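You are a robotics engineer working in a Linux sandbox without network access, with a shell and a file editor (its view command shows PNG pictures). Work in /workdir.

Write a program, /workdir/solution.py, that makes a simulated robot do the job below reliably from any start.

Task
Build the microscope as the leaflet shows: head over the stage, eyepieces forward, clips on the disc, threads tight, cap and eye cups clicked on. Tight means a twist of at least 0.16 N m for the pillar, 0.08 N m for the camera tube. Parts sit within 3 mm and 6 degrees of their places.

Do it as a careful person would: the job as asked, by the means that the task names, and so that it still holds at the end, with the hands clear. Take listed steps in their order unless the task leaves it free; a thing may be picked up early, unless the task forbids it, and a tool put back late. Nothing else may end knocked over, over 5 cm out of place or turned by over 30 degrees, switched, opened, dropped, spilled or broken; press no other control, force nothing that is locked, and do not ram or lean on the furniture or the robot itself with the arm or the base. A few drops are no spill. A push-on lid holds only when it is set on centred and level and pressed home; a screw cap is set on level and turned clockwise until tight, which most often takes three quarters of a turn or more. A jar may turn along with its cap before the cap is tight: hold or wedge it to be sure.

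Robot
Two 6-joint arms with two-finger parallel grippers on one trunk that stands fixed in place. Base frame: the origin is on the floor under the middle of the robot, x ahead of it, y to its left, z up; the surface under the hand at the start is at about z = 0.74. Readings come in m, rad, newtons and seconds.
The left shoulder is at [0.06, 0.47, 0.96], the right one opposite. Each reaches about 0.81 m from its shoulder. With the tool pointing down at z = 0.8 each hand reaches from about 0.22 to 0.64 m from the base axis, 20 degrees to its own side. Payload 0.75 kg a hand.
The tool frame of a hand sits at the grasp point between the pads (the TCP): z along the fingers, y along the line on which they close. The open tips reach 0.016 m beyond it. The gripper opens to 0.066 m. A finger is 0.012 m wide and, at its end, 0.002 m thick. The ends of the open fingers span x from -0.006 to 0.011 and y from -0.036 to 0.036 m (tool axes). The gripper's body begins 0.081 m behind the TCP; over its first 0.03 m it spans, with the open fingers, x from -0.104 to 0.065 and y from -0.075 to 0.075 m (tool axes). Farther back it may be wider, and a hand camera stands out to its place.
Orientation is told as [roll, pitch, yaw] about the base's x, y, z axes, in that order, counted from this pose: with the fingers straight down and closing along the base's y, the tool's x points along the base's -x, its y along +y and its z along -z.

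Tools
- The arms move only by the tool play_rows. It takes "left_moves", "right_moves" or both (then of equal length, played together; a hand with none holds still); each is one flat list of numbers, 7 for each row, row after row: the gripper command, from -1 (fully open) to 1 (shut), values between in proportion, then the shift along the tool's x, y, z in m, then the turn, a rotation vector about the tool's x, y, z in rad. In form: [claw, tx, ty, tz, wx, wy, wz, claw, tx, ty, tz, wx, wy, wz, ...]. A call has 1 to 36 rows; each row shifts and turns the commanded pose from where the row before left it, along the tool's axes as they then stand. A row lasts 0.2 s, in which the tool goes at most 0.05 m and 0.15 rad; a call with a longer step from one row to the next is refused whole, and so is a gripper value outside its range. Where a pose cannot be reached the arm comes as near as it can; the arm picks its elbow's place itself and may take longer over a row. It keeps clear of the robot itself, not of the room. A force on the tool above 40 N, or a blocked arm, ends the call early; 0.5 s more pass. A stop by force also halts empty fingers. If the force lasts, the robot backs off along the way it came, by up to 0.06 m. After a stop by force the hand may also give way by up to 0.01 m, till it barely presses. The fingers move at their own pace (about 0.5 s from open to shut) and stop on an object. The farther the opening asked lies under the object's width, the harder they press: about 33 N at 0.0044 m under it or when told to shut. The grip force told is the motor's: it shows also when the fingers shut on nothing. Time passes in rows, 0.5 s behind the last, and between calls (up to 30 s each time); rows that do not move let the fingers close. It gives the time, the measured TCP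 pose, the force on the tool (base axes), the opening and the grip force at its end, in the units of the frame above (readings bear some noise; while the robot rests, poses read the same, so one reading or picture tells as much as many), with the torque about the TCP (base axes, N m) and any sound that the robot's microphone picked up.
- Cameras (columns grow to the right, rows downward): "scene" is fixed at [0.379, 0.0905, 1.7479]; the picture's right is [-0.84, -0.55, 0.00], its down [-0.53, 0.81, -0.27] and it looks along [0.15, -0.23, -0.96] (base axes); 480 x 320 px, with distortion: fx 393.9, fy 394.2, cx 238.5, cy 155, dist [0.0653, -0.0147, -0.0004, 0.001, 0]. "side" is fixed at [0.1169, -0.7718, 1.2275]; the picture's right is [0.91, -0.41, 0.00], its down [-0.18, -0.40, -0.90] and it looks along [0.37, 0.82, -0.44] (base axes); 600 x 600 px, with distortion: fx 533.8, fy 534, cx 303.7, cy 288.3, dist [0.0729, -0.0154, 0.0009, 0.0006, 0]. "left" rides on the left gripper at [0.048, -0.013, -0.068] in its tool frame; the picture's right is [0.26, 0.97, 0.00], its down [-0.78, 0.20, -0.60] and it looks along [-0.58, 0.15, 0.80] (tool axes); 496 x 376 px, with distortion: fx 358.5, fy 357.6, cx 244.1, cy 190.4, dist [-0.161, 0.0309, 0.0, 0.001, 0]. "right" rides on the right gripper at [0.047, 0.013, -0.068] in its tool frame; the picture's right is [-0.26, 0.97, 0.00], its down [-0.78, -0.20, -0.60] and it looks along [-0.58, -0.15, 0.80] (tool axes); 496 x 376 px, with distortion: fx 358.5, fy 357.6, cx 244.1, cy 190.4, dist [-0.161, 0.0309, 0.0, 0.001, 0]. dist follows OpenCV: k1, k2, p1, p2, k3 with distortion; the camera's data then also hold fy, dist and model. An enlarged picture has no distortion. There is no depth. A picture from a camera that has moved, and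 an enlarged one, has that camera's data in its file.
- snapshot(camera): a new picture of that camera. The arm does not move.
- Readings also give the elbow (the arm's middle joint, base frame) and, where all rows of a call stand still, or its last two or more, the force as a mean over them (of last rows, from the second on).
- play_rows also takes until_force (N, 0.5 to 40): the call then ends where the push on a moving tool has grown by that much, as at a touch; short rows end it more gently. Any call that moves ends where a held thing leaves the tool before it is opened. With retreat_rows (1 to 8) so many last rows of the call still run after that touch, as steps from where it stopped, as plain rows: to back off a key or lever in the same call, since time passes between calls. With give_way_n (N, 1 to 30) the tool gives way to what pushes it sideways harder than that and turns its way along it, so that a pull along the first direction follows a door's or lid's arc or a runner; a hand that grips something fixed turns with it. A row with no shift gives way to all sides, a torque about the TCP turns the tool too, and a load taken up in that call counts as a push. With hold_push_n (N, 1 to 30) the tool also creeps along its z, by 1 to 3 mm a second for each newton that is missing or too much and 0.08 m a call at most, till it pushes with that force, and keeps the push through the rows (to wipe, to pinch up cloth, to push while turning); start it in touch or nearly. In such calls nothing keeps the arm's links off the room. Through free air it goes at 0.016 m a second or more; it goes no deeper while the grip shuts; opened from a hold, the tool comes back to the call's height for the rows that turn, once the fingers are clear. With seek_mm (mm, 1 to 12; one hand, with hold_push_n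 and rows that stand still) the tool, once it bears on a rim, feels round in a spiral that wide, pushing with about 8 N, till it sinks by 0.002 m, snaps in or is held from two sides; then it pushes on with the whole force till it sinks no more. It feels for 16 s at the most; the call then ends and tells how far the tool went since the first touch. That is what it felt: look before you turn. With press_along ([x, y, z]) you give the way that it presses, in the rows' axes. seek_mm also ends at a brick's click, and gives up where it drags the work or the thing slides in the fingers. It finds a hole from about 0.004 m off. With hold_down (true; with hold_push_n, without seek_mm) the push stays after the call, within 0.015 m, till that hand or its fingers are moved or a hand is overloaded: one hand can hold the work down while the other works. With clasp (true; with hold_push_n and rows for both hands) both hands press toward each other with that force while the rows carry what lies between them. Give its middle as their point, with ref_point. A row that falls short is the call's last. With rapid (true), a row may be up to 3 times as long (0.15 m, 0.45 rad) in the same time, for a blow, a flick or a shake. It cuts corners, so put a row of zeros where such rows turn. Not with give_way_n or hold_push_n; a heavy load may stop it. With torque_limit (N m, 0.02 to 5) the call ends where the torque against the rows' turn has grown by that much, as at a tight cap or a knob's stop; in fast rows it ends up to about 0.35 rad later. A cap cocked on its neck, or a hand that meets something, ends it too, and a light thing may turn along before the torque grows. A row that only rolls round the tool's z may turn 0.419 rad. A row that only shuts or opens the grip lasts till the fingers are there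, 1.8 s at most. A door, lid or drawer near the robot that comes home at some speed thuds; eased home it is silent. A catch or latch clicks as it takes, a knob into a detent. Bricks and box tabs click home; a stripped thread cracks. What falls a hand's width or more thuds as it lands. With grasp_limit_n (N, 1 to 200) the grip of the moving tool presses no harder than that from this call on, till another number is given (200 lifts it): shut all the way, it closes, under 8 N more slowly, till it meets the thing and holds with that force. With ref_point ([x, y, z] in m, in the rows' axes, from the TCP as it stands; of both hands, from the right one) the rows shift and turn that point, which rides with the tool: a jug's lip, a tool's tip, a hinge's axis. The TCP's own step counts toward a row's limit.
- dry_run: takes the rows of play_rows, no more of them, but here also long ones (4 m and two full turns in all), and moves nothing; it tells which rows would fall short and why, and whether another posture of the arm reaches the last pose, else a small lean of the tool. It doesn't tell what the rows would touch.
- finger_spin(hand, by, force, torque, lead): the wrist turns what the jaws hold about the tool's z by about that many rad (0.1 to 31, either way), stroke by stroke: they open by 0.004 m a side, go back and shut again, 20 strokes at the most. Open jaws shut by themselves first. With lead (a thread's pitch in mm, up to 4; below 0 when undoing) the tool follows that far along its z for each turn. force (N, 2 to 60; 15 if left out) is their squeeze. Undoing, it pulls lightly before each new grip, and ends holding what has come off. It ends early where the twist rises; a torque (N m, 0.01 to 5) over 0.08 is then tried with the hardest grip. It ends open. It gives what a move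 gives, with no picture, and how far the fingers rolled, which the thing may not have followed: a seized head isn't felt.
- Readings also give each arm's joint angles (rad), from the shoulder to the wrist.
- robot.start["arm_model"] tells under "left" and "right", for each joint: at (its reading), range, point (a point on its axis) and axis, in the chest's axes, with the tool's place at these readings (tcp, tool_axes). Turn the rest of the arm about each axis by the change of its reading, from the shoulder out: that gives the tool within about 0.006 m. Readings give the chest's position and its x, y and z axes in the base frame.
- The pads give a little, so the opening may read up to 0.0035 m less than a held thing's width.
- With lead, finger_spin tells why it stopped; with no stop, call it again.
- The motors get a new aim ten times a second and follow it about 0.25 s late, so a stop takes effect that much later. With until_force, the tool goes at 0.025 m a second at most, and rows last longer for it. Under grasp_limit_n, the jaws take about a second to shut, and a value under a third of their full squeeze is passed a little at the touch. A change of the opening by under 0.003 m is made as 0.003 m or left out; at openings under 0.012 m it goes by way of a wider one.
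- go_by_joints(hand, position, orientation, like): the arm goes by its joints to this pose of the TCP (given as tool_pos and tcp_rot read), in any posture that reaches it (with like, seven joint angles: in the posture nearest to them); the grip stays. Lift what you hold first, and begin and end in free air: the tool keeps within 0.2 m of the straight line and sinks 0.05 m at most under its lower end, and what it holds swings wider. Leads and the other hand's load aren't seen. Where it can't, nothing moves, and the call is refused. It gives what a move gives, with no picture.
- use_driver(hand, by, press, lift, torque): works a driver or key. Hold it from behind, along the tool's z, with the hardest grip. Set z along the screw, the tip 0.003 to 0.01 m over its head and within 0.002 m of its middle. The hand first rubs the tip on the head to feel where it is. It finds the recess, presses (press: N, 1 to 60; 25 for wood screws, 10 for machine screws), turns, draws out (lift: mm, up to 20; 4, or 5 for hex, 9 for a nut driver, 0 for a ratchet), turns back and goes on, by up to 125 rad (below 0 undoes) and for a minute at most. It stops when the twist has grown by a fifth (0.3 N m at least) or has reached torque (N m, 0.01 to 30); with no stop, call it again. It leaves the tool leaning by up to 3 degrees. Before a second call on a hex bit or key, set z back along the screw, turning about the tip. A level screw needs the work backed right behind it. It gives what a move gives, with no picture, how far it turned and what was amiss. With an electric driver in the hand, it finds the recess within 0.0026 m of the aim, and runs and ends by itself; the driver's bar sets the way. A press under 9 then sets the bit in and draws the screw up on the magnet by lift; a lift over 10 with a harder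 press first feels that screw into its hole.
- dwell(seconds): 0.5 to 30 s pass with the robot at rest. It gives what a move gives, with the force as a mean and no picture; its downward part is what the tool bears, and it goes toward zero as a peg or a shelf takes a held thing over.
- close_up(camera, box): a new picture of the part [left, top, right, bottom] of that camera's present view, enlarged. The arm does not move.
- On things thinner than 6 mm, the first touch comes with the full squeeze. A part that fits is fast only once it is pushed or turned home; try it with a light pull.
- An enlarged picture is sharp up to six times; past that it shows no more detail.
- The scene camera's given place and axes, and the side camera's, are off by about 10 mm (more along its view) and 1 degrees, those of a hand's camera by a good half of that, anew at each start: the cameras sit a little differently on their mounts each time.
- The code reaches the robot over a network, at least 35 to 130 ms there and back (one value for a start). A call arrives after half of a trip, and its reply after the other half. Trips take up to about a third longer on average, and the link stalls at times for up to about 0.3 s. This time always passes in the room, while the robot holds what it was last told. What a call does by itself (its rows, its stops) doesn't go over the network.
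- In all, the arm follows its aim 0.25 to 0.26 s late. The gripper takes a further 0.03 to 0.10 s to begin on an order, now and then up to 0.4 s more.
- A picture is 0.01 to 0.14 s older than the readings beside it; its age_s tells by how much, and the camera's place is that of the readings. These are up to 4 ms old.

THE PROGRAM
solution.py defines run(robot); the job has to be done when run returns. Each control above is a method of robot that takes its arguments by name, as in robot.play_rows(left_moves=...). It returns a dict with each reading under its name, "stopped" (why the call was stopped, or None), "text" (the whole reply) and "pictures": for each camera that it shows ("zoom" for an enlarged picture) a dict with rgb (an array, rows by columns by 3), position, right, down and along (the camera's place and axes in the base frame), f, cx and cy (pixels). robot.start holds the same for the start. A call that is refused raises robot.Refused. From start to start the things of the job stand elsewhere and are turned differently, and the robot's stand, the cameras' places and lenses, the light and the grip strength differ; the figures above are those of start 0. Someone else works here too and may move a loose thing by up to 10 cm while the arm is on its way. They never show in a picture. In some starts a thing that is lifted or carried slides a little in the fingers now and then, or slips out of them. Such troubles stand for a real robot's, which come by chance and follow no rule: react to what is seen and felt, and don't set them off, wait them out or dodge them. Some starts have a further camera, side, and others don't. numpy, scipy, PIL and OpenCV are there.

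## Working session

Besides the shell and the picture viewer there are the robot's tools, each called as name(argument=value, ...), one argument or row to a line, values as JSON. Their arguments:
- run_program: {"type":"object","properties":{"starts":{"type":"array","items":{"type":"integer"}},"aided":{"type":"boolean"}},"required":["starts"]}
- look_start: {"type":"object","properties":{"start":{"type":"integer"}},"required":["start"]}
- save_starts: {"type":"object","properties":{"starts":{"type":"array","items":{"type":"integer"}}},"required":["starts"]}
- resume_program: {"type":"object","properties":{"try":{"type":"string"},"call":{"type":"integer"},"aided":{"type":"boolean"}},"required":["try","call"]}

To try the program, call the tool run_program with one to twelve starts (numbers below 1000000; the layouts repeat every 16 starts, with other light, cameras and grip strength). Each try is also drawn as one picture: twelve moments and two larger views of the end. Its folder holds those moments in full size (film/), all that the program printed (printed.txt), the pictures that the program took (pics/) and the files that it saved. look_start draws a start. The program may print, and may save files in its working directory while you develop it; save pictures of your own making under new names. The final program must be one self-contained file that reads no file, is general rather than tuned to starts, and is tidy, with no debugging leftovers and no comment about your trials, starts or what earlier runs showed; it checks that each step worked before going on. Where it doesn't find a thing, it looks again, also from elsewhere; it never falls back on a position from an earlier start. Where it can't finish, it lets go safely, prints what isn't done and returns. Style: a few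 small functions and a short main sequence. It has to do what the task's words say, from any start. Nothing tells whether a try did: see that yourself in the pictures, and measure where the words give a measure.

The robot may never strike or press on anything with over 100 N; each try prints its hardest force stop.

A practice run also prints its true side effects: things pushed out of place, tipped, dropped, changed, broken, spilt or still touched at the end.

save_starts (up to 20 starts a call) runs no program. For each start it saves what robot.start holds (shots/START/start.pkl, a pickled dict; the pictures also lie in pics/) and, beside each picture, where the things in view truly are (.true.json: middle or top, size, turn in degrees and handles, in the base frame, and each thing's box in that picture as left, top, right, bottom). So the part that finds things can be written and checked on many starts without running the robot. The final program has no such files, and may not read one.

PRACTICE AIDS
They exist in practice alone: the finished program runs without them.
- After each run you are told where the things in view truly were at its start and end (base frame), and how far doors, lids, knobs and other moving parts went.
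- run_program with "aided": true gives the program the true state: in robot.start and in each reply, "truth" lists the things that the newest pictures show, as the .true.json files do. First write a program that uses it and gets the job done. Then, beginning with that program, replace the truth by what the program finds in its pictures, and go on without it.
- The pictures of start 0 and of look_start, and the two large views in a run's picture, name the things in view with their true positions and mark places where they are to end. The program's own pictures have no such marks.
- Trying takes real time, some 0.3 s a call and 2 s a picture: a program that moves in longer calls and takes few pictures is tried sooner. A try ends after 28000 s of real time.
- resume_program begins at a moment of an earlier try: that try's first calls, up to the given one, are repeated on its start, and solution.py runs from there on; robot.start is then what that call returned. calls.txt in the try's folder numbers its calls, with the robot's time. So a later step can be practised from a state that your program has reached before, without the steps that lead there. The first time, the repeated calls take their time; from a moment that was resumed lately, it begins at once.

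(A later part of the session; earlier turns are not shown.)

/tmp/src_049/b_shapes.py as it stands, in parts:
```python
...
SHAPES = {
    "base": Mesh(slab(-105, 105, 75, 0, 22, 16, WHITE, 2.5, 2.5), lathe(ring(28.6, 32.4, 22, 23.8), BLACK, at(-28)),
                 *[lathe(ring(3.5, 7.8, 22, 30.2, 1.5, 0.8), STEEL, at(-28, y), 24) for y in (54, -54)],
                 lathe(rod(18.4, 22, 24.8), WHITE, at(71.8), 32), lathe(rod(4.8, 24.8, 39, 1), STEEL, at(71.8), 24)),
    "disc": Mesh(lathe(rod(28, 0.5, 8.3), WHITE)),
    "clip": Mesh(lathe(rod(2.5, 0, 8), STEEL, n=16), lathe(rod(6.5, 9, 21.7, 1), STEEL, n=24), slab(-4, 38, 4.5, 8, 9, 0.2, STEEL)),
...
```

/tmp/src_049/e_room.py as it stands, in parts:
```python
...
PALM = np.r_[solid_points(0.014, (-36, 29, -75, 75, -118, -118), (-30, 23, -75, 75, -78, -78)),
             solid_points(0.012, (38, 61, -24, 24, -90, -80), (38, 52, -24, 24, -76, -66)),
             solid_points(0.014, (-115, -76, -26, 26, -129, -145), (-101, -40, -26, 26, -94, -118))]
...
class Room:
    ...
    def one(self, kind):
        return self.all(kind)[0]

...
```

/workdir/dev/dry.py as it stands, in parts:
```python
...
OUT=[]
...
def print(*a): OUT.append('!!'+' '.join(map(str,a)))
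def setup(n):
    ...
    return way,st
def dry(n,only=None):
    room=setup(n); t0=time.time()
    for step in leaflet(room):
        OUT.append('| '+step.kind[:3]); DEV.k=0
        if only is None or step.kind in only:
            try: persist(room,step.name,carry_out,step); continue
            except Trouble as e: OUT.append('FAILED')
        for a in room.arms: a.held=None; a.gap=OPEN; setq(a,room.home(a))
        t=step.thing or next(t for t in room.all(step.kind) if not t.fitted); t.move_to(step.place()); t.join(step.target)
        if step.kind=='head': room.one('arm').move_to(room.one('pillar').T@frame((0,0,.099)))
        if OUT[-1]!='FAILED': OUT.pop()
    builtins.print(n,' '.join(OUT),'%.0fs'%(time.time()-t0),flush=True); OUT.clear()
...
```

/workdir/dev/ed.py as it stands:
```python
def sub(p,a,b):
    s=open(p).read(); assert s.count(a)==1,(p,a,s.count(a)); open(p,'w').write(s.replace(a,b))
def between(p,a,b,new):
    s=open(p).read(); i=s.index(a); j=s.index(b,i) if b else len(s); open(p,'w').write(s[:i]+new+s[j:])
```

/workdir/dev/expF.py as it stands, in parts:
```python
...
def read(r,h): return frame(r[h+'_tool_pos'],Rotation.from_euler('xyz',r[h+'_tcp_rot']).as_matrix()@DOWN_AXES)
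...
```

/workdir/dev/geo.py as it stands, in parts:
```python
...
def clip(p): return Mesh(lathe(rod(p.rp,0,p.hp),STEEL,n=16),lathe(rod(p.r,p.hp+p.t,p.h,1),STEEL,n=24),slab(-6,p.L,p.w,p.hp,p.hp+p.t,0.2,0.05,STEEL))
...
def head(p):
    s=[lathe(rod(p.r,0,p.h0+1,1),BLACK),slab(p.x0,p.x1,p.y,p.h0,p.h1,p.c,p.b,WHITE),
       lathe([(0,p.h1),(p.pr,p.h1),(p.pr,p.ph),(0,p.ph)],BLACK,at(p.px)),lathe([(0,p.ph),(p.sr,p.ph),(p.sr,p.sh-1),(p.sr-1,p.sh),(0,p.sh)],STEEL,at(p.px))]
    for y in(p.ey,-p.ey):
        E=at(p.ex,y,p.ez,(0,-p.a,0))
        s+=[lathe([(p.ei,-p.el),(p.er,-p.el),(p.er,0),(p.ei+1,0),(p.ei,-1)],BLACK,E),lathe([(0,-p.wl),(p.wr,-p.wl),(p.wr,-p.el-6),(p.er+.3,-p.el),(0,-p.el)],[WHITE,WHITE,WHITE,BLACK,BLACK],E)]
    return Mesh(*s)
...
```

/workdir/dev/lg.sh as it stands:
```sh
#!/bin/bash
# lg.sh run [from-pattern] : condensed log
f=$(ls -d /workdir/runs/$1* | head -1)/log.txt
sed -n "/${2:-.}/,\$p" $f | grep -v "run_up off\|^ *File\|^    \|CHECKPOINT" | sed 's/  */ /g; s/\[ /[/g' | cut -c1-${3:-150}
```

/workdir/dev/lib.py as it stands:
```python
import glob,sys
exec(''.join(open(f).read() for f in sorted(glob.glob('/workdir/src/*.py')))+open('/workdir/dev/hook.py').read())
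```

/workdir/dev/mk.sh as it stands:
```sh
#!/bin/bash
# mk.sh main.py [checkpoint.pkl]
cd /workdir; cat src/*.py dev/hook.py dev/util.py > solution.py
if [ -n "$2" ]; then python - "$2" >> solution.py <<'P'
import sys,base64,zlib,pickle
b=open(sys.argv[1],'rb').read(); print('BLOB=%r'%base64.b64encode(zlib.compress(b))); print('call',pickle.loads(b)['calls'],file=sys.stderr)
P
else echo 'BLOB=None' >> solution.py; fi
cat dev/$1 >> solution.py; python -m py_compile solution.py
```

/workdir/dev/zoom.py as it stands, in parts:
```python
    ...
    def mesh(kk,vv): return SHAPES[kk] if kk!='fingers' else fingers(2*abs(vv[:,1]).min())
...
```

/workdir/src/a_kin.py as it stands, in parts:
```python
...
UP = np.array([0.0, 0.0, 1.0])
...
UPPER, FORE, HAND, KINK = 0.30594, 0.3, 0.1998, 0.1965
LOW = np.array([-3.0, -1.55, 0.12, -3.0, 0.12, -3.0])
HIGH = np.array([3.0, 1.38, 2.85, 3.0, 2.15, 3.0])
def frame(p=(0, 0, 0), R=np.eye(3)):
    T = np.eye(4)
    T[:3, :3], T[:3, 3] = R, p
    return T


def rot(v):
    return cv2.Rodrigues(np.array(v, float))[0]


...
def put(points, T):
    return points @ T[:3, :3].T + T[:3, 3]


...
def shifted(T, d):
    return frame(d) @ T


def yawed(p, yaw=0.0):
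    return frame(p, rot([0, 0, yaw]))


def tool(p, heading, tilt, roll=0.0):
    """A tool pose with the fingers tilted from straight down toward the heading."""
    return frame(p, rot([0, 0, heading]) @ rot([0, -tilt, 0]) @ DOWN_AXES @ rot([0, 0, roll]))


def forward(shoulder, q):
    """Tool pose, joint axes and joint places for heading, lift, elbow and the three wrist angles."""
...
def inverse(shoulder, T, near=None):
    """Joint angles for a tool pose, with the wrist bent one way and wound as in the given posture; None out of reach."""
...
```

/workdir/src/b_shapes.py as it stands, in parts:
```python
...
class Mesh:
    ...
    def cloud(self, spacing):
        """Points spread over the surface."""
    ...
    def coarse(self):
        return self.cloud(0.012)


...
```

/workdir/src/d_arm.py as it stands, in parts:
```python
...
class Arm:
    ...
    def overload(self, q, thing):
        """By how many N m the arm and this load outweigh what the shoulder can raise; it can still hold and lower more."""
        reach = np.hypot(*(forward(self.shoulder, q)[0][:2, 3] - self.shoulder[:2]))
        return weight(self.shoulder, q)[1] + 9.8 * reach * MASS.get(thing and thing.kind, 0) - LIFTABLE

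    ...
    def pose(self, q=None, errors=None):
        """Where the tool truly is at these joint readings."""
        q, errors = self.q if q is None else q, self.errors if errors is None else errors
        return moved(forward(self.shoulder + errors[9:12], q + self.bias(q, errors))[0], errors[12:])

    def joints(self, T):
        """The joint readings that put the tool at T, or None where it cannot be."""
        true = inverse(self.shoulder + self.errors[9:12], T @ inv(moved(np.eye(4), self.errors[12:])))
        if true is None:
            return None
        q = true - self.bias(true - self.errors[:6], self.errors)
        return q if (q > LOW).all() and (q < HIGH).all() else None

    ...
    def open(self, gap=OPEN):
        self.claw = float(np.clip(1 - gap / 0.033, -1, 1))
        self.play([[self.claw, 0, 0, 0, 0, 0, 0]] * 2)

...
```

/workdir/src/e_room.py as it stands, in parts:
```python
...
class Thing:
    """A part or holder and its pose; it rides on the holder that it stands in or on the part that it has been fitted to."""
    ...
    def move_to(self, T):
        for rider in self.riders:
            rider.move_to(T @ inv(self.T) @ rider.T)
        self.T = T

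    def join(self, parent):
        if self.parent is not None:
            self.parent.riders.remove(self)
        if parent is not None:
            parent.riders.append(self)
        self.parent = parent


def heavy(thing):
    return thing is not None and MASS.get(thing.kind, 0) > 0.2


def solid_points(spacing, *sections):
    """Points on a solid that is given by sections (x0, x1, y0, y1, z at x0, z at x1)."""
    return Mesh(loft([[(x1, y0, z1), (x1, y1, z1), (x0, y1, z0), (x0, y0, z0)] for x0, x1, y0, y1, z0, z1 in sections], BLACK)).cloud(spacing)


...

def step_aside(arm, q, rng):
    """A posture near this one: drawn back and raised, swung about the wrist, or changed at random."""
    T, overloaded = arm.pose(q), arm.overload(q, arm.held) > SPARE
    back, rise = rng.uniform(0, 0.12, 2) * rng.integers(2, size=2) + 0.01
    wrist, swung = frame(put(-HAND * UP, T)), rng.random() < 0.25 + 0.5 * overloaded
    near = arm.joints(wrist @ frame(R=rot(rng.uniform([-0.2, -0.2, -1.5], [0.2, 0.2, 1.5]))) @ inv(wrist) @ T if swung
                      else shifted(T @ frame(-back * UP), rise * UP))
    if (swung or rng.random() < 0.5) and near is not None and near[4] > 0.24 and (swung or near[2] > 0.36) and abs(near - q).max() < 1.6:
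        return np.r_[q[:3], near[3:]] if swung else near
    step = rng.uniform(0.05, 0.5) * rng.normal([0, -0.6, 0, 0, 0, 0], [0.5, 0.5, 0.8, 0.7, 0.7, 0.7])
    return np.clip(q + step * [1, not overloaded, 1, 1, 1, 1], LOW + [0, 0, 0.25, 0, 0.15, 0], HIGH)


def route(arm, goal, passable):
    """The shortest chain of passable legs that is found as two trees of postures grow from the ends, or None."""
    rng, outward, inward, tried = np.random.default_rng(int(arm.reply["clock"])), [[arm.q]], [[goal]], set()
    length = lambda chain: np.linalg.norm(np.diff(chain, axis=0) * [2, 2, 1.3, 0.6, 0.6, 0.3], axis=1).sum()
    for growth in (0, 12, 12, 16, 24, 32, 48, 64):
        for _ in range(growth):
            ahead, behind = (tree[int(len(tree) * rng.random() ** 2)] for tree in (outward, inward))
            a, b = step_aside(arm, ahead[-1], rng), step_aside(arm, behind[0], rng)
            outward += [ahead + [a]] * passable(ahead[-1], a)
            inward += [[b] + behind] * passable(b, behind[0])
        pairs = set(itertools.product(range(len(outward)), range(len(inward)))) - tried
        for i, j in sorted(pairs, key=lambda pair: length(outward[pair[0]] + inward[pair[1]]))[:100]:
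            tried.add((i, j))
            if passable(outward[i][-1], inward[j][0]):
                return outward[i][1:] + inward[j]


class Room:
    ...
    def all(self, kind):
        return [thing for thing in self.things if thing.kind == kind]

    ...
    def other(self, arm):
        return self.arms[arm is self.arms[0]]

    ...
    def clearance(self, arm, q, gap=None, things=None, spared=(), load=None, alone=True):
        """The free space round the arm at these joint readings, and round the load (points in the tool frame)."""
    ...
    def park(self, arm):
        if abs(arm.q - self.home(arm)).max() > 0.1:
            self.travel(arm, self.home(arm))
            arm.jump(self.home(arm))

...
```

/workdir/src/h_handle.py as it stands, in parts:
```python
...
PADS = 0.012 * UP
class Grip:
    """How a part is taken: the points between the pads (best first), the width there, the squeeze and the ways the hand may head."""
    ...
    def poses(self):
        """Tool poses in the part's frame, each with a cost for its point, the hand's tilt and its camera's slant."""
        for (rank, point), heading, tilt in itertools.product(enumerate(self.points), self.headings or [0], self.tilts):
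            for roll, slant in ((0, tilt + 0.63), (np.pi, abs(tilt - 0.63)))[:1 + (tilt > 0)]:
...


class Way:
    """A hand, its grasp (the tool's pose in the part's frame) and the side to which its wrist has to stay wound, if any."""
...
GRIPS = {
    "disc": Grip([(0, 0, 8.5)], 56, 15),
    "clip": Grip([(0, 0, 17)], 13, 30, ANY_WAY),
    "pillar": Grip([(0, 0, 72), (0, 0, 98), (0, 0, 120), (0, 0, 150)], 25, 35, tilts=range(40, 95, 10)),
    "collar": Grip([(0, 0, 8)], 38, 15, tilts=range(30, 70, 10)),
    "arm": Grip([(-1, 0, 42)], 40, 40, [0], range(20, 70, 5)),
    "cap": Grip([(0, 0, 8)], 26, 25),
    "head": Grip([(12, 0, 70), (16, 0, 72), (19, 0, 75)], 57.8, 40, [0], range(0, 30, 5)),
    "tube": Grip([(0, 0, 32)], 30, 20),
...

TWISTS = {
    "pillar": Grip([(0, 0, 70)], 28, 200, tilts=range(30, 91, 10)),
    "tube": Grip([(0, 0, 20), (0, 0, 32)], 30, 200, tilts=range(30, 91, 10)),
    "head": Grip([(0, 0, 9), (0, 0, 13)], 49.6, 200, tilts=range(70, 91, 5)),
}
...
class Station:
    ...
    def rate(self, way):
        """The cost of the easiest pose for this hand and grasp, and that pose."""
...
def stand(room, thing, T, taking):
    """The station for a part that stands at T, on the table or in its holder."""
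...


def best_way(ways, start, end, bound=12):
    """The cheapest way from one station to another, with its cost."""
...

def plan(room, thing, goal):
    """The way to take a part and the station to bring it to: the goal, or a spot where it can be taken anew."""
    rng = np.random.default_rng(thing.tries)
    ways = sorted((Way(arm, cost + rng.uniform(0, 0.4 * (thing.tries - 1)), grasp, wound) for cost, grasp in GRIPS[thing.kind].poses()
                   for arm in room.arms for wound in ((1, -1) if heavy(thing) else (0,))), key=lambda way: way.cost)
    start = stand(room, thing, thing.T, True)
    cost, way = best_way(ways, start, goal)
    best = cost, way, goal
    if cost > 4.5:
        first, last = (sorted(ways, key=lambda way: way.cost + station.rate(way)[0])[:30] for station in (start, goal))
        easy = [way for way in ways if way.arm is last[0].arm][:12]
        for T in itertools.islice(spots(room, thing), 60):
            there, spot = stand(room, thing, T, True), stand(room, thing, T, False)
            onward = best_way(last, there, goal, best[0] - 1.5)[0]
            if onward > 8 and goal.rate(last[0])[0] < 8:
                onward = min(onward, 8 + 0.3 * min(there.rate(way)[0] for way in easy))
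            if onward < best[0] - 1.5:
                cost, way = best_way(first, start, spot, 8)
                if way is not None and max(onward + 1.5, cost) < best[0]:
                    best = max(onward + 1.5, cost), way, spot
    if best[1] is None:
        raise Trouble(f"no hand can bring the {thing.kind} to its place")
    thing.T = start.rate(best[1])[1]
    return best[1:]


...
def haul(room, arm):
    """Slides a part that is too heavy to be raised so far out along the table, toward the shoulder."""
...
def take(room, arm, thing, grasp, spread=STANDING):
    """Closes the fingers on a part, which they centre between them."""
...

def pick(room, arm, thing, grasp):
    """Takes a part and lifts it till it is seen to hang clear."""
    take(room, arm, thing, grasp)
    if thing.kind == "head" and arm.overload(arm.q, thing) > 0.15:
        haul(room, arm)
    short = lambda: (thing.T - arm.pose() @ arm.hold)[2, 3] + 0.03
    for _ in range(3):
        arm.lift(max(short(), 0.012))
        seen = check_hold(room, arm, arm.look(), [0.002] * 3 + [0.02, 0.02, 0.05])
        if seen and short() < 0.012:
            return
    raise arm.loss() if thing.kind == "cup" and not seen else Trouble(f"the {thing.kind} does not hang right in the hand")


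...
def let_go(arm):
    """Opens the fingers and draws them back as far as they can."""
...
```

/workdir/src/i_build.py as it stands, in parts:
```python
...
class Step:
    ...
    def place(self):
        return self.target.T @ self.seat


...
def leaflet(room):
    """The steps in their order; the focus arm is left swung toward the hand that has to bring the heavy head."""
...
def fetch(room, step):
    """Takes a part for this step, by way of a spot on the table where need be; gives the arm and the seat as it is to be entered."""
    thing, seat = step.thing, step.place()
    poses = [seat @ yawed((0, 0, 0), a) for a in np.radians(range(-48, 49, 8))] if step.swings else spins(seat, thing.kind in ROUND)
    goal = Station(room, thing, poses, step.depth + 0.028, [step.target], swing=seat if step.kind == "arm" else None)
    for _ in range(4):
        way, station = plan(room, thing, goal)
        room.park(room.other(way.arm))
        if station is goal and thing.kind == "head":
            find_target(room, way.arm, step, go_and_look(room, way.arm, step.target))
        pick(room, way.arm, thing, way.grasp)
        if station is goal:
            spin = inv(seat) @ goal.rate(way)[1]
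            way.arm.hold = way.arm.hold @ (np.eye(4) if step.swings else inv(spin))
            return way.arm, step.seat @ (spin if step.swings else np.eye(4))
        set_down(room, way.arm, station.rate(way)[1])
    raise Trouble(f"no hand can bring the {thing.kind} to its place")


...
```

```bash
cd /workdir; grep -n '"head": Grip' /tmp/src_049/*.py; cat dev/holds.py | head -20; bash dev/lg.sh 049_start22 "plan head direct R35 h0 .\ *80" 140 | head -12;  bash dev/lg.sh 049_start22 "926 1314s" 140 | head -14; ls runs/049_start22 | head -20
```

```text
/tmp/src_049/h_handle.py:39:    "head": Grip([(12, 0, 70), (16, 0, 72), (19, 0, 75), (19, 0, 80)], 57.2, 40, [0], range(0, 40, 5)),
/tmp/src_049/h_handle.py:50:    "head": Grip([(0, 0, 9), (0, 0, 13)], 49.6, 200, tilts=range(70, 91, 5)),
import glob,re,sys
for d in sorted(glob.glob('runs/%s*'%sys.argv[1])):
    out=[]; first=False; n=0
    for l in open(d+'/log.txt'):
        if ' plan ' in l: first=True; n+=1
        m=re.match(r'\[(\d+) \d+s\]\s+hold (\w+) v(\d+) q([\d.]+) \[(.*?)\] gap ([\d.]+)',l)
        if m:
            v=[float(x) for x in m[5].split()]; q=float(m[4])
            if max(map(abs,v[:3]))>3.5 or max(map(abs,v[3:5]))>4 or q<0.36: out.append('%s%s v%s q%.2f %s'%('*' if first else '',m[2],m[3],q,' '.join('%.0f'%x for x in v)))
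            first=False
        if 'left the tool' in l and 'STOPPED' in l: out.append('LEFT@'+l.split()[0][1:])
    print(d[-2:],'picks',n,' | '.join(out))
[846 1185s] plan head direct R35 h0 [80 57 59 -41 60 91] [48 51 52 -18 44 23] cost 1.9 cpu 5.2
[850 1208s] locate arm v109 q0.68 [-0.3 -0.6 -0.3 -0.1 -0.4 -0.2] at [609.1 -35.3 866.1]
[853 1213s] locate head v110 q0.67 [-2.8 0.1 -1.2 -0.1 -0.2 -0.1] at [257.9 49.4 738.8]
[855 1215s] locate head v111 q0.63 [0.3 0. 0.4 -0. -0.1 -0.1] at [258.2 49.4 739.3]
[864 1223s] feed 8 miss [-0.3 -0.9 -1.2] [-0.2 -0.2 -0.3] F [0.9 -1.8 2.1]
[867 1229s] STOPPED play_rows stopped in row 6 (right hand): the held thing left the tool; the commanded pose is now the measured one
[867 1229s] PRINT head: the head slipped out of the fingers
[878 1239s] MOVED head [259.5 37.7 802.1] -> [278.4 35.8 740. ] dyaw -0.0 tilt 0
[878 1239s] NOT SEEN rest
[878 1239s] plan head direct R25^ h0 [75 55 60 -29 58 -100] [48 56 40 -11 58 -162] cost 3.3 cpu 5.2
[880 1250s] locate arm v112 q0.65 [-0. 0.7 0.5 0. 0. 0.1] at [609. -34.6 866.6]
[884 1262s] locate head v113 q0.64 [-0.3 -2.7 -0.2 -0. -0. 0.6] at [278.1 33. 739.8]
[926 1314s] NOT SEEN rest
[926 1314s] plan head direct R35 h0 [77 54 65 -43 55 90] [48 51 52 -19 43 24] cost 1.8 cpu 4.6
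[928 1325s] locate arm v118 q0.65 [-0.1 -0.1 -0.7 0.1 0.1 -0. ] at [608.9 -34.6 865.7]
[931 1332s] locate head v119 q0.41 [2.9 -1.9 0.2 0.1 0. 1.9] at [280.6 31.9 739.1]
[933 1334s] locate head v120 q0.62 [-1.9 1.4 -0.1 -0. -0.1 2.3] at [278.7 33.3 739. ]
[946 1345s] feed 12 miss [-1.9 -1.9 4.1] [-0.8 0.3 2. ] F [-0.4 -2.2 2.9]
[950 1351s] hold head v121 q0.12 [0. 0. 0. 0. 0. 0.] gap 57.9
[950 1351s] PRINT head: the head is not in the hand
[951 1355s] STOPPED play_rows stopped in row 4 (right hand): the held thing left the tool; the commanded pose is now the measured one
[951 1355s] PRINT head: the head slipped out of the fingers
[951 1355s] CRASH Traceback (most recent call last):
<run_path>.Trouble: the head could not be fitted

[951 1355s] PRINT CRASH Trouble('the head could not be fitted')
calls.txt
cp_cal.pkl
cp_focus_arm.pkl
cp_left_stage_clip.pkl
cp_pillar.pkl
cp_pillar_cap.pkl
cp_right_stage_clip.pkl
cp_stage_disc.pkl
cp_stop_collar.pkl
film
film.png
log.txt
o0053.pkl
o0053.png
o0106.pkl
o0106.png
o0221.pkl
o0221.png
o0280.pkl
o0280.png
```

```bash
cd /workdir; cat > /tmp/th.py <<'E'
import sys; sys.argv=['x']
__name__='m'
exec(open('/workdir/dev/dry.py').read())
import builtins; P=builtins.print
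for n in range(16):
    room=setup(n); head=room.one('head'); arm=room.arms[1]; o=[]
    for z in (18,26):
     for tilt in (50,60,70,80):
      for roll in (0,np.pi):
       for h in range(-105,46,15):
        g=tool(np.array([0,0,z])/1000,np.radians(h),np.radians(tilt),roll)@frame(-PADS)
        qs=[arm.joints(T) for T in [head.T@g]+[head.T@g@frame(-b*UP) for b in(.02,.04,.06)]]
        if max(map(strain,qs))>8: continue
        o.append((round(1e3*min(room.clearance(arm,q,.066,room.things,[head]) for q in qs),1),z,tilt,'^'*(roll>0),h,round(arm.overload(qs[0],head),1)))
    P(n,' '.join('%s z%d t%d%s h%d ov%s |'%a for a in sorted(o)[::-1][:4]))
E
python /tmp/th.py
```

```text
0 1.2 z18 t60 h15 ov1.5 | 1.2 z18 t60 h-15 ov0.8 | 0.7 z18 t60 h0 ov1.1 | 0.5 z26 t60 h15 ov1.5 |
1 1.7 z26 t60 h30 ov0.3 | 1.2 z18 t60 h45 ov0.8 | 1.2 z18 t60 h30 ov0.4 | 1.2 z18 t60 h15 ov0.0 |
2 1.2 z18 t60 h-15 ov0.2 | 0.8 z26 t50 h-90 ov1.0 | 0.7 z18 t60 h0 ov0.6 | 0.5 z26 t60 h15 ov1.0 |
3 1.2 z18 t60 h15 ov0.8 | 0.8 z26 t50 h-90 ov1.0 | 0.7 z18 t60 h0 ov0.4 | 0.5 z26 t60 h15 ov0.8 |
4 1.2 z18 t60 h15 ov0.5 | 0.8 z26 t50 h-90 ov0.8 | 0.7 z18 t60 h0 ov0.1 | 0.5 z26 t60 h15 ov0.5 |
5 1.8 z26 t60 h-45 ov-0.9 | 1.2 z18 t60 h-30 ov-0.6 | 1.2 z18 t60 h-45 ov-0.9 | 0.8 z26 t50 h-90 ov-0.6 |
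6 1.2 z18 t60 h15 ov1.2 | 0.8 z26 t50 h-90 ov1.4 | 0.7 z18 t60 h0 ov0.8 | 0.5 z26 t60 h15 ov1.2 |
7 1.2 z18 t60 h-15 ov1.0 | 1.2 z18 t60 h-30 ov0.7 | 0.8 z26 t50 h-90 ov1.4 | 0.7 z18 t60 h0 ov1.4 |
8 1.2 z18 t60 h15 ov1.0 | 1.2 z18 t60 h-15 ov0.2 | 0.8 z26 t50 h-90 ov0.9 | 0.7 z18 t60 h0 ov0.6 |
9 1.2 z18 t60 h15 ov1.5 | 0.7 z18 t60 h0 ov1.1 | 0.5 z26 t60 h15 ov1.5 | 0.5 z26 t60 h-15 ov0.8 |
10 1.2 z18 t60 h15 ov1.4 | 0.8 z26 t50 h-90 ov1.7 | 0.7 z18 t60 h0 ov1.0 | 0.5 z26 t60 h15 ov1.4 |
11 1.2 z18 t60 h15 ov1.2 | 0.8 z26 t50 h-90 ov1.4 | 0.7 z18 t60 h0 ov0.8 | 0.5 z26 t60 h15 ov1.2 |
12 0.8 z26 t50 h-90 ov0.2 | 0.5 z26 t60 h-15 ov-0.6 | 0.5 z26 t50 h-105 ov0.7 | 0.2 z26 t60 h0 ov-0.3 |
13 1.7 z26 t60 h30 ov0.8 | 1.2 z18 t60 h30 ov0.8 | 1.2 z18 t60 h15 ov0.3 | 1.2 z18 t60 h-15 ov-0.5 |
14 1.2 z18 t60 h15 ov1.1 | 1.2 z18 t60 h-15 ov0.4 | 0.8 z26 t50 h-90 ov1.5 | 0.7 z18 t60 h0 ov0.7 |
15 1.7 z26 t60 h30 ov1.5 | 1.2 z18 t60 h30 ov1.5 | 1.2 z18 t60 h15 ov1.2 | 0.5 z26 t60 h15 ov1.1 |
```

```bash
cd /workdir; cat > /tmp/th.py <<'E'
import sys; sys.argv=['x']
__name__='m'
exec(open('/workdir/dev/dry.py').read())
import builtins; P=builtins.print
room=setup(5); head=room.one('head'); arm=room.arms[1]; head.T=yawed((.4,.3,.84),-.4)
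for pt in ((8,66),(10,68),(12,62),(12,66),(12,70),(14,66),(16,64),(16,68),(16,72),(19,68),(19,75),(19,80),(22,80),(22,84),(25,82)):
  o=[]
  for roll in(0,np.pi):
    for tilt in (0,5,10,15,20,25,30,35,40,45):
        g=tool(np.array([pt[0],0,pt[1]])/1000,0,np.radians(tilt),roll)@frame(-PADS)
        qs=[arm.joints(T) for T in [head.T@g]+[head.T@g@frame(-b*UP) for b in(.02,.04,.06)]]
        o.append('%4.1f'%(1e3*min(room.clearance(arm,q,.066,[head],[head]) for q in qs)))
    o.append('|')
  P('%9s'%str(pt),' '.join(o))
E
python /tmp/th.py
```

```text
Traceback (most recent call last):
  File "/tmp/th.py", line 12, in <module>
    o.append('%4.1f'%(1e3*min(room.clearance(arm,q,.066,[head],[head]) for q in qs)))
                          ~~~^^^^^^^^^^^^^^^^^^^^^^^^^^^^^^^^^^^^^^^^^^^^^^^^^^^^^^
  File "/tmp/th.py", line 12, in <genexpr>
    o.append('%4.1f'%(1e3*min(room.clearance(arm,q,.066,[head],[head]) for q in qs)))
                              ~~~~~~~~~~~~~~^^^^^^^^^^^^^^^^^^^^^^^^^^
  File "<string>", line 774, in clearance
  File "<string>", line 696, in hand_points
TypeError: unsupported operand type(s) for +: 'NoneType' and 'float'
```

```bash
cd /workdir; sed -i 's/yawed((.4,.3,.84),-.4)/yawed((.42,.3,.76),-.4)/' /tmp/th.py; python /tmp/th.py
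```

```text
Traceback (most recent call last):
  File "/tmp/th.py", line 12, in <module>
    o.append('%4.1f'%(1e3*min(room.clearance(arm,q,.066,[head],[head]) for q in qs)))
                          ~~~^^^^^^^^^^^^^^^^^^^^^^^^^^^^^^^^^^^^^^^^^^^^^^^^^^^^^^
  File "/tmp/th.py", line 12, in <genexpr>
    o.append('%4.1f'%(1e3*min(room.clearance(arm,q,.066,[head],[head]) for q in qs)))
                              ~~~~~~~~~~~~~~^^^^^^^^^^^^^^^^^^^^^^^^^^
  File "<string>", line 774, in clearance
  File "<string>", line 696, in hand_points
TypeError: unsupported operand type(s) for +: 'NoneType' and 'float'
```

```bash
cd /workdir; cat > /tmp/th.py <<'E'
exec(open('/workdir/dev/lib.py').read())
tree=cKDTree(SHAPES['head'].cloud(.001))
fin=solid_points(0.002,(-23,15,5,23,-34,-34),(-5,5,0,2,16,16))+[0,.033,0]
def clear(g):
    r=1
    for b in(0,.01,.02,.04):
        X=put(np.r_[fin,PALM],g@frame(-b*UP)); d,k=tree.query(X); y=tree.data[k]
        r=min(r,d[(y[:,1]>.0292)|(y[:,2]>.0882)].min())
    return r
print(' '*9,*['%4d'%t for t in range(0,50,5)])
for pt in ((8,66),(10,68),(12,62),(12,66),(12,70),(14,66),(16,64),(16,68),(16,72),(19,68),(19,75),(19,80),(22,80),(22,84),(25,82)):
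  o=[]
  for roll in(0,np.pi):
    o+=['%4.1f'%(1e3*clear(tool(np.array([pt[0],0,pt[1]])/1000,0,np.radians(t),roll)@frame(-PADS))) for t in range(0,50,5)]+['|']
  print('%9s'%str(pt),' '.join(o))
E
python /tmp/th.py
```

```text
             0    5   10   15   20   25   30   35   40   45
  (8, 66)  2.5  1.7  0.9  0.4  0.1  0.1  0.2  0.1  0.1  0.1 |  3.7  1.6  0.5  0.3  0.1  0.1  0.1  0.1  0.1  0.1 |
 (10, 68)  4.8  4.2  3.3  2.5  1.4  0.2  0.1  0.1  0.1  0.1 |  6.3  4.0  1.8  0.3  0.1  0.0  0.1  0.1  0.1  0.2 |
 (12, 62)  5.7  4.4  3.1  1.8  0.3  0.1  0.2  0.1  0.0  0.1 |  6.3  4.0  0.8  0.1  0.2  0.1  0.1  0.1  0.1  0.2 |
 (12, 66)  6.7  5.5  4.5  3.4  2.1  0.1  0.1  0.2  0.1  0.1 |  8.2  5.4  2.6  0.2  0.2  0.2  0.1  0.2  0.1  0.0 |
 (12, 70)  8.0  6.9  6.2  5.1  4.0  0.8  0.2  0.1  0.1  0.1 |  8.9  6.6  4.3  1.4  0.3  0.1  0.1  0.1  0.1  0.0 |
 (14, 66)  9.2  8.3  6.6  5.2  3.8  0.6  0.2  0.2  0.2  0.1 |  9.8  7.0  4.2  0.9  0.3  0.2  0.1  0.2  0.1  0.0 |
 (16, 64) 11.3  9.7  8.4  6.2  4.5  0.9  0.2  0.1  0.1  0.1 | 11.2  7.7  5.0  1.4  0.2  0.1  0.2  0.1  0.1  0.1 |
 (16, 68) 19.2 11.2 10.3  8.6  6.4  2.9  0.3  0.2  0.1  0.1 | 12.5  9.6  6.8  3.5  0.3  0.3  0.1  0.2  0.1  0.2 |
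 (16, 72) 20.6 16.8 13.3 10.7  8.3  5.1  1.8  0.2  0.1  0.1 | 14.4 11.1  8.6  5.6  2.3  0.4  0.2  0.1  0.2  0.1 |
 (19, 68) 23.6 19.2 14.8 11.7  8.9  5.2  1.7  0.1  0.2  0.1 | 15.9 12.6  9.3  5.9  2.3  0.2  0.2  0.1  0.1  0.2 |
 (19, 75) 25.5 21.3 17.9 14.9 12.2  9.0  5.9  2.4  0.2  0.2 | 18.5 15.6 12.6  9.6  6.3  3.0  0.2  0.1  0.1  0.0 |
 (19, 80) 26.7 22.8 19.8 17.1 14.6 11.8  8.9  5.2  1.0  0.2 | 20.8 17.6 15.0 12.3  9.5  6.0  2.4  0.4  0.1  0.1 |
 (22, 80) 28.7 26.6 22.9 19.9 17.1 14.1 11.0  7.6  2.4  0.1 | 23.8 20.5 17.7 14.9 11.6  8.4  4.7  0.7  0.1  0.1 |
 (22, 84) 31.4 28.1 24.7 21.7 19.1 16.4 13.5  9.5  5.1  0.8 | 25.6 22.3 19.5 16.9 14.1 10.4  6.5  2.3  0.4  0.1 |
 (25, 82) 30.2 29.6 27.1 23.6 20.7 17.7 14.5 11.1  5.8  0.6 | 28.0 24.5 21.2 18.4 15.1 11.8  8.0  3.7  0.4  0.2 |
```

```bash
cd /workdir; python - <<'E'
import sys; sys.path.insert(0,'dev')
from ed import *
between('src/e_room.py','def step_aside','def route','''def step_aside(arm, q, rng):
    """A posture near this one: swung about the wrist, drawn back and raised, or changed at random."""
    overloaded, near = arm.overload(q, arm.held) > SPARE, None
    if rng.random() < 0.25 + 0.6 * overloaded:
        raised = q - np.eye(6)[2] * overloaded * rng.random() * max(0, q[2] - 0.22)
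        R = rot([*rng.uniform(-0.15, 0.15, 2), 0]) @ rot(rng.uniform(-1.3, 1.3) * UP) @ forward(arm.shoulder, q)[0][:3, :3]
        near = inverse(arm.shoulder, frame(forward(arm.shoulder, raised)[2][4] + HAND * R[:, 2], R), q)
    elif rng.random() < 0.5:
        back, rise = rng.uniform(0, 0.12, 2) * rng.integers(2, size=2) + 0.01
        near = arm.joints(shifted(arm.pose(q) @ frame(-back * UP), rise * UP))
    if near is not None and (near > LOW + [0, 0, 0.08, 0, 0.12, 0]).all() and (near < HIGH).all() and abs(near - q).max() < 1.6:
        return near
    step = rng.uniform(0.05, 0.5) * rng.normal([0, -0.6, 0, 0, 0, 0], [0.5, 0.5, 0.8, 0.7, 0.7, 0.7])
    return np.clip(q + step * [1, not overloaded, 1, 1, 1, 1], LOW + [0, 0, 0.25, 0, 0.15, 0], HIGH)


''')
sub('src/h_handle.py',"Grip([(12, 0, 70), (16, 0, 72), (19, 0, 75)], 57.8, 40, [0], range(0, 30, 5))","Grip([(12, 0, 70), (16, 0, 72)], 57.8, 40, [0], range(0, 30, 5))")
sub('src/h_handle.py','''}


TWISTS = {''','''}
DRAG = Grip([(19, 0, 75), (19, 0, 80), (22, 0, 83)], 57.8, 40, [0], range(20, 45, 5))
TWISTS = {''')
sub('src/h_handle.py','''def plan(room, thing, goal):
    """The way to take a part and the station to bring it to: the goal, or a spot where it can be taken anew."""
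    rng = np.random.default_rng(thing.tries)
    ways = sorted((Way(arm, cost + rng.uniform(0, 0.4 * (thing.tries - 1)), grasp, wound) for cost, grasp in GRIPS[thing.kind].poses()
                   for arm in room.arms for wound in ((1, -1) if heavy(thing) else (0,))), key=lambda way: way.cost)
    start = stand(room, thing, thing.T, True)
''','''def ways_to_take(room, thing, grip):
    """The cheapest come first; after a failure, others get their chance."""
    rng = np.random.default_rng(thing.tries)
    return sorted((Way(arm, cost + rng.uniform(0, 0.4 * (thing.tries - 1)), grasp, wound) for cost, grasp in grip.poses()
                   for arm in room.arms for wound in ((1, -1) if heavy(thing) else (0,))), key=lambda way: way.cost)


def plan(room, thing, goal):
    """The way to take a part and the station to bring it to: the goal, or a spot where it can be taken anew."""
    ways, start = ways_to_take(room, thing, GRIPS[thing.kind]), stand(room, thing, thing.T, True)
''')
sub('src/h_handle.py','''def pick(room, arm, thing, grasp):''','''def drag_near(room, head):
    """Where the head stands too far out for a grip that can carry it, drags it nearer by its top edge."""
    start = stand(room, head, head.T, True)
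    firm, weak = (best_way(ways_to_take(room, head, grip), start, start, 15)[1] for grip in (GRIPS["head"], DRAG))
    if weak is not None and (firm is None or start.rate(firm)[0] > 7):
        room.park(room.other(weak.arm))
        take(room, weak.arm, head, weak.grasp)
        haul(room, weak.arm)
        let_go(weak.arm)


def pick(room, arm, thing, grasp):''')
sub('src/i_build.py','''    for _ in range(4):
        way, station = plan(room, thing, goal)
''','''    for _ in range(4):
        if thing.kind == "head":
            drag_near(room, thing)
        way, station = plan(room, thing, goal)
''')
sub('dev/dry.py',"def dry(n","_haul=haul\ndef haul(room,arm):\n    T=arm.pose(); _haul(room,arm); OUT.append('haul%d/t%d(%.0f)'%(1e3*np.linalg.norm((arm.pose()-T)[:3,3]),np.degrees(np.arccos(-T[2,2])),1e3*room.clearance(arm,arm.q,load=put(arm.held.mesh.coarse,arm.hold)[arm.held.mesh.coarse[:,2]>.02])))\ndef dry(n")
E
export OMP_NUM_THREADS=1 OPENBLAS_NUM_THREADS=1; (timeout 560 python dev/dry.py 2 15 3 9 pillar arm head > /tmp/a.txt 2>&1 &  timeout 560 python dev/dry.py 7 0 10 6 11 8 14 1 4 5 12 13 head > /tmp/b.txt 2>&1; wait); cat /tmp/a.txt /tmp/b.txt
```

```text
2 | pil L60^(1.4)[ov 0.8 -0.2]@0,150 raise0.45 | arm R25^>[ov 0.1 -0.9] L45>[ov 1.0 -3.9] lean17 L45^(3.4)[ov -3.9 0.8] lean18 | hea L20(3.5)[ov 1.5 1.2]@12,70 raise1.40 haul70/t19(13) lean15 turn(20,44) 47s
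15 | pil L60>[ov 1.1 -4.1]@0,150 raise0.47 R50^(1.1)[ov 0.0 -0.2]@0,72 lean12 | arm R45^(1.4) lean14 | hea raise1.94 haul90/t29(23) L15>[ov 0.5 0.2]@12,70 haul30/t15(20) lean13 R20(0.8)[ov -1.0 0.1]@12,70 turn(-20,-27) 114s
3 | pil L70^>[ov 1.1 -3.8]@0,120 lean14 R50^(1.0)@0,72 | arm R45^(1.3) | hea L15^>[ov 1.7 -0.9]@16,72 raise1.55 haul80/t14(23) R20(0.8)[ov -0.1 0.0]@12,70 turn(-19,-43) 78s
9 | pil L60^>[ov 1.1 -4.2]@0,150 R60^(1.3)[ov -0.4 0.1]@0,98 | arm R30^> R55^(2.2)[ov -0.6 0.6] lean18 | hea raise1.84 haul90/t29(23) L20>[ov 0.2 2.0]@12,70 haul10/t20(19) raise1.98 R20(3.7)[ov -2.4 1.2]@12,70 turn(-19,-35) 94s
7 | hea raise1.94 haul90/t30(13) L10^>[ov 0.5 -1.0]@12,70 raise0.48 haul40/t9(23) R15(0.7)[ov 0.2 -0.3]@12,70 haul10/t15(20) lean17 turn(-19,-20) 20s
0 | hea raise1.85 haul90/t29(18) L20>[ov 0.1 1.5]@12,70 raise1.56 R20(2.0)[ov -2.3 0.8]@12,70 turn(-20,-44) 15s
10 | hea raise1.74 haul90/t30(22) L20>[ov 0.1 1.5]@12,70 lean12 raise1.52 R0>@12,70 R0>@12,70 R0>@12,70 !!head: no hand can bring the head to its place R0>@12,70 R0>@12,70 R0>@12,70 R0>@12,70 !!head: no hand can bring the head to its place R0>@12,70 R0>@12,70 R0>@12,70 R0>@12,70 !!head: no hand can bring the head to its place R0>@16,72 R0>@16,72 R0>@16,72 R0>@16,72 !!head: no hand can bring the head to its place R5>@12,70 R5>@12,70 R5>@12,70 R5>@12,70 !!head: no hand can bring the head to its place R10>@12,70 R10>@12,70 R10>@12,70 R10>@12,70 !!head: no hand can bring the head to its place FAILED 131s
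6 | hea L20^>[ov 1.9 -0.7]@16,72 raise1.78 haul90/t20(19) R20(3.1)[ov -0.1 1.1]@12,70 turn(-20,-43) 13s
11 | hea L20>[ov 1.8 0.2]@12,70 raise1.71 haul90/t20(18) R20(2.8)[ov -1.0 1.0]@12,70 turn(-20,-20) 13s
8 | hea L15>[ov 1.6 0.2]@12,70 raise1.54 haul80/t15(21) R20(3.5)[ov -1.1 1.2]@12,70 turn(-19,-27) 16s
14 | hea L20>[ov 1.8 0.0]@12,70 raise1.68 haul80/t20(19) R20(0.8)[ov -0.9 0.1]@12,70 turn(-19,-27) 16s
1 | hea L15>[ov 1.3 -0.5]@12,70 raise1.22 haul60/t14(16) R20(1.0)[ov -0.2 0.2]@12,70 turn(-19,-36) 16s
4 | hea L15^>[ov 1.3 -0.8]@16,72 raise1.23 haul60/t15(18) R20(1.0)[ov -0.1 0.2]@12,70 turn(-20,-35) 16s
5 | hea L5^>[ov 0.9 -1.1]@12,70 raise0.80 haul40/t4(25) R20(1.8)[ov -0.1 0.7]@12,70 turn(-20,-28) 14s
12 | hea L10^>[ov 1.0 -0.9]@12,70 raise0.89 haul50/t10(25) R15(0.7)[ov 0.0 -0.3]@12,70 turn(-19,-20) 20s
13 | hea L15^>[ov 1.0 -0.8]@16,72 raise0.85 haul40/t15(16) lean13 R20(1.1)[ov -0.2 0.2]@12,70 turn(-20,-36) 17s
```

```bash
cd /workdir; cat > /tmp/t10.py <<'E'
import sys; sys.argv=['x']
__name__='m'
exec(open('/workdir/dev/dry.py').read())
import builtins; P=builtins.print
room=setup(10)
for step in leaflet(room):
    if step.kind=='head': break
    t=next(t for t in room.all(step.kind) if not t.fitted); t.move_to(step.place()); t.join(step.target)
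th=room.one('head'); th.tries=1; seat=step.place()
for arm in room.arms:
 for pt,tilt in(((12,0,70),20),((16,0,72),20),((16,0,72),25)):
  for roll in(0,np.pi):
    o=[]
    for a in range(-48,49,16) if arm.name=='right' else range(-96,1,16):
        T=seat@yawed((0,0,0),np.radians(a)); g=tool(np.array(pt)/1000,0,np.radians(tilt),roll)@frame(-PADS)
        qs=[arm.joints(U) for U in [T@g,shifted(T,.074*UP)@g]+[T@g@frame(-b*UP) for b in(.02,.04,.06)]]
        if any(q is None for q in qs): o.append('      --      '); continue
        it=[Thing('head',T)]
        o.append('%2d/%2d %4d %3.1f'%(np.degrees(qs[0][2]),np.degrees(min(q[2] for q in qs)),np.degrees(qs[0][5]),1e3*min(room.clearance(arm,q,.066,it,it) for q in qs[:1]+qs[2:])))
    P(arm.name[0],pt[0],tilt,int(roll),' | '.join(o))
E
python /tmp/t10.py
```

```text
r 12 20 0       --       |       --       | 35/15   23 4.0 | 37/19    4 4.0 | 36/18  -14 4.0 | 32/ 8  -32 4.0 |       --      
r 12 20 3       --       |       --       | 35/15 -156 0.9 |       --       | 36/18  165 0.9 | 32/ 8  147 0.9 |       --      
r 16 20 0       --       |       --       |       --       | 34/13    4 6.3 | 34/11  -14 6.3 |       --       |       --      
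r 16 20 3       --       |       --       |       --       |       --       | 34/11  165 3.5 |       --       |       --      
r 16 25 0       --       | 36/18   44 2.8 | 42/28   26 2.8 | 44/31    5 2.8 | 44/30  -15 2.8 | 40/24  -35 2.8 | 32/ 8  -52 2.8
r 16 25 3       --       | 36/18 -135 0.5 | 42/28 -153 0.5 |       --       | 44/30  164 0.5 | 40/24  144 0.5 | 32/ 8  127 0.5
l 12 20 0       --       |       --       |       --       |       --       |       --       |       --       |       --      
l 12 20 3       --       |       --       |       --       |       --       |       --       |       --       |       --      
l 16 20 0       --       |       --       |       --       |       --       |       --       |       --       |       --      
l 16 20 3       --       |       --       |       --       |       --       |       --       |       --       |       --      
l 16 25 0       --       |       --       |       --       |       --       |       --       |       --       |       --      
l 16 25 3       --       |       --       |       --       |       --       |       --       |       --       |       --      
```

```bash
cd /workdir; python - <<'E'
import sys; sys.path.insert(0,'dev')
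from ed import *
sub('src/h_handle.py',"(16, 0, 72)], 57.8","(17, 0, 72)], 57.8")
between('src/h_handle.py','''            onward = best_way(last, there''','''    if best[1] is None:''','''            onward = best_way(last, there, goal, best[0] - 1.5)[0]
            if onward > 8 and goal.rate(last[0])[0] < 8 and thing.kind == "arm":
                onward = min(onward, 8 + 0.3 * min(there.rate(way)[0] for way in easy))
            if onward < best[0] - 1.5:
                cost, way = best_way(first, start, spot, min(9, (best[0] - onward - 0.7) / 0.3))
                if way is not None:
                    best = onward + max(1.5, 0.7 + 0.3 * cost), way, spot
''')
E
export OMP_NUM_THREADS=1 OPENBLAS_NUM_THREADS=1; (timeout 560 python dev/dry.py 2 7 0 10 9 6 8 11 head > /tmp/a.txt 2>&1 &  timeout 560 python dev/dry.py 2 9 8 arm collar cap > /tmp/b.txt 2>&1; wait); cat /tmp/a.txt /tmp/b.txt
```

```text
2 | hea L25(2.4)[ov 1.4 1.1]@17,72 raise1.32 haul70/t25(13) turn(20,36) 10s
7 | hea raise1.94 haul90/t30(13) L10^>[ov 0.5 -1.0]@12,70 raise0.48 haul40/t9(23) R15(0.7)[ov 0.2 -0.3]@12,70 haul10/t15(20) lean17 turn(-19,-20) 20s
0 | hea raise1.85 haul90/t29(18) L10^>[ov 0.5 -0.6]@12,70 haul40/t10(25) R20(2.0)[ov -0.2 0.8]@12,70 turn(-19,-43) 15s
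10 | hea L20>[ov 2.0 -0.1]@12,70 raise1.93 haul100/t19(19) R25(2.6)[ov -0.9 1.2]@17,72 turn(-19,-19) 15s
9 | hea raise1.84 haul90/t29(23) L15>[ov 0.4 0.1]@12,70 haul20/t15(18) R25(2.4)[ov -1.0 1.1]@17,72 turn(-19,-35) 13s
6 | hea L20^>[ov 1.9 -0.7]@17,72 raise1.80 haul90/t19(19) R25(2.2)[ov -0.3 1.0]@17,72 turn(-20,-44) 12s
8 | hea L15>[ov 1.6 -0.2]@12,70 raise1.54 haul80/t15(21) R25(2.3)[ov -0.5 1.1]@17,72 turn(-19,-27) 13s
11 | hea L20^>[ov 1.9 -0.6]@17,72 raise1.81 haul90/t20(19) R25(2.0)[ov -0.1 0.9]@17,72 turn(-20,-20) 13s
2 | col L40(3.1) | arm R25^>[ov 0.1 -0.9] L45>[ov 1.0 -3.9] lean15 L45^(3.4)[ov -3.9 0.8] lean17 | cap R20^> L50(1.2) 60s
9 | col R30^> R50(1.5) | arm R30^> R55^(2.2)[ov -0.6 0.6] | cap R20^> R50(1.2) 64s
8 | col L30^> R50(1.5) | arm R25^> R50^(2.5)[ov -0.7 0.7] | cap R50(1.2) 43s
```

```bash
cd /workdir; bash dev/mk.sh m14.py; python -m pyflakes solution.py 2>/dev/null | head
```

```text
(no output)
```

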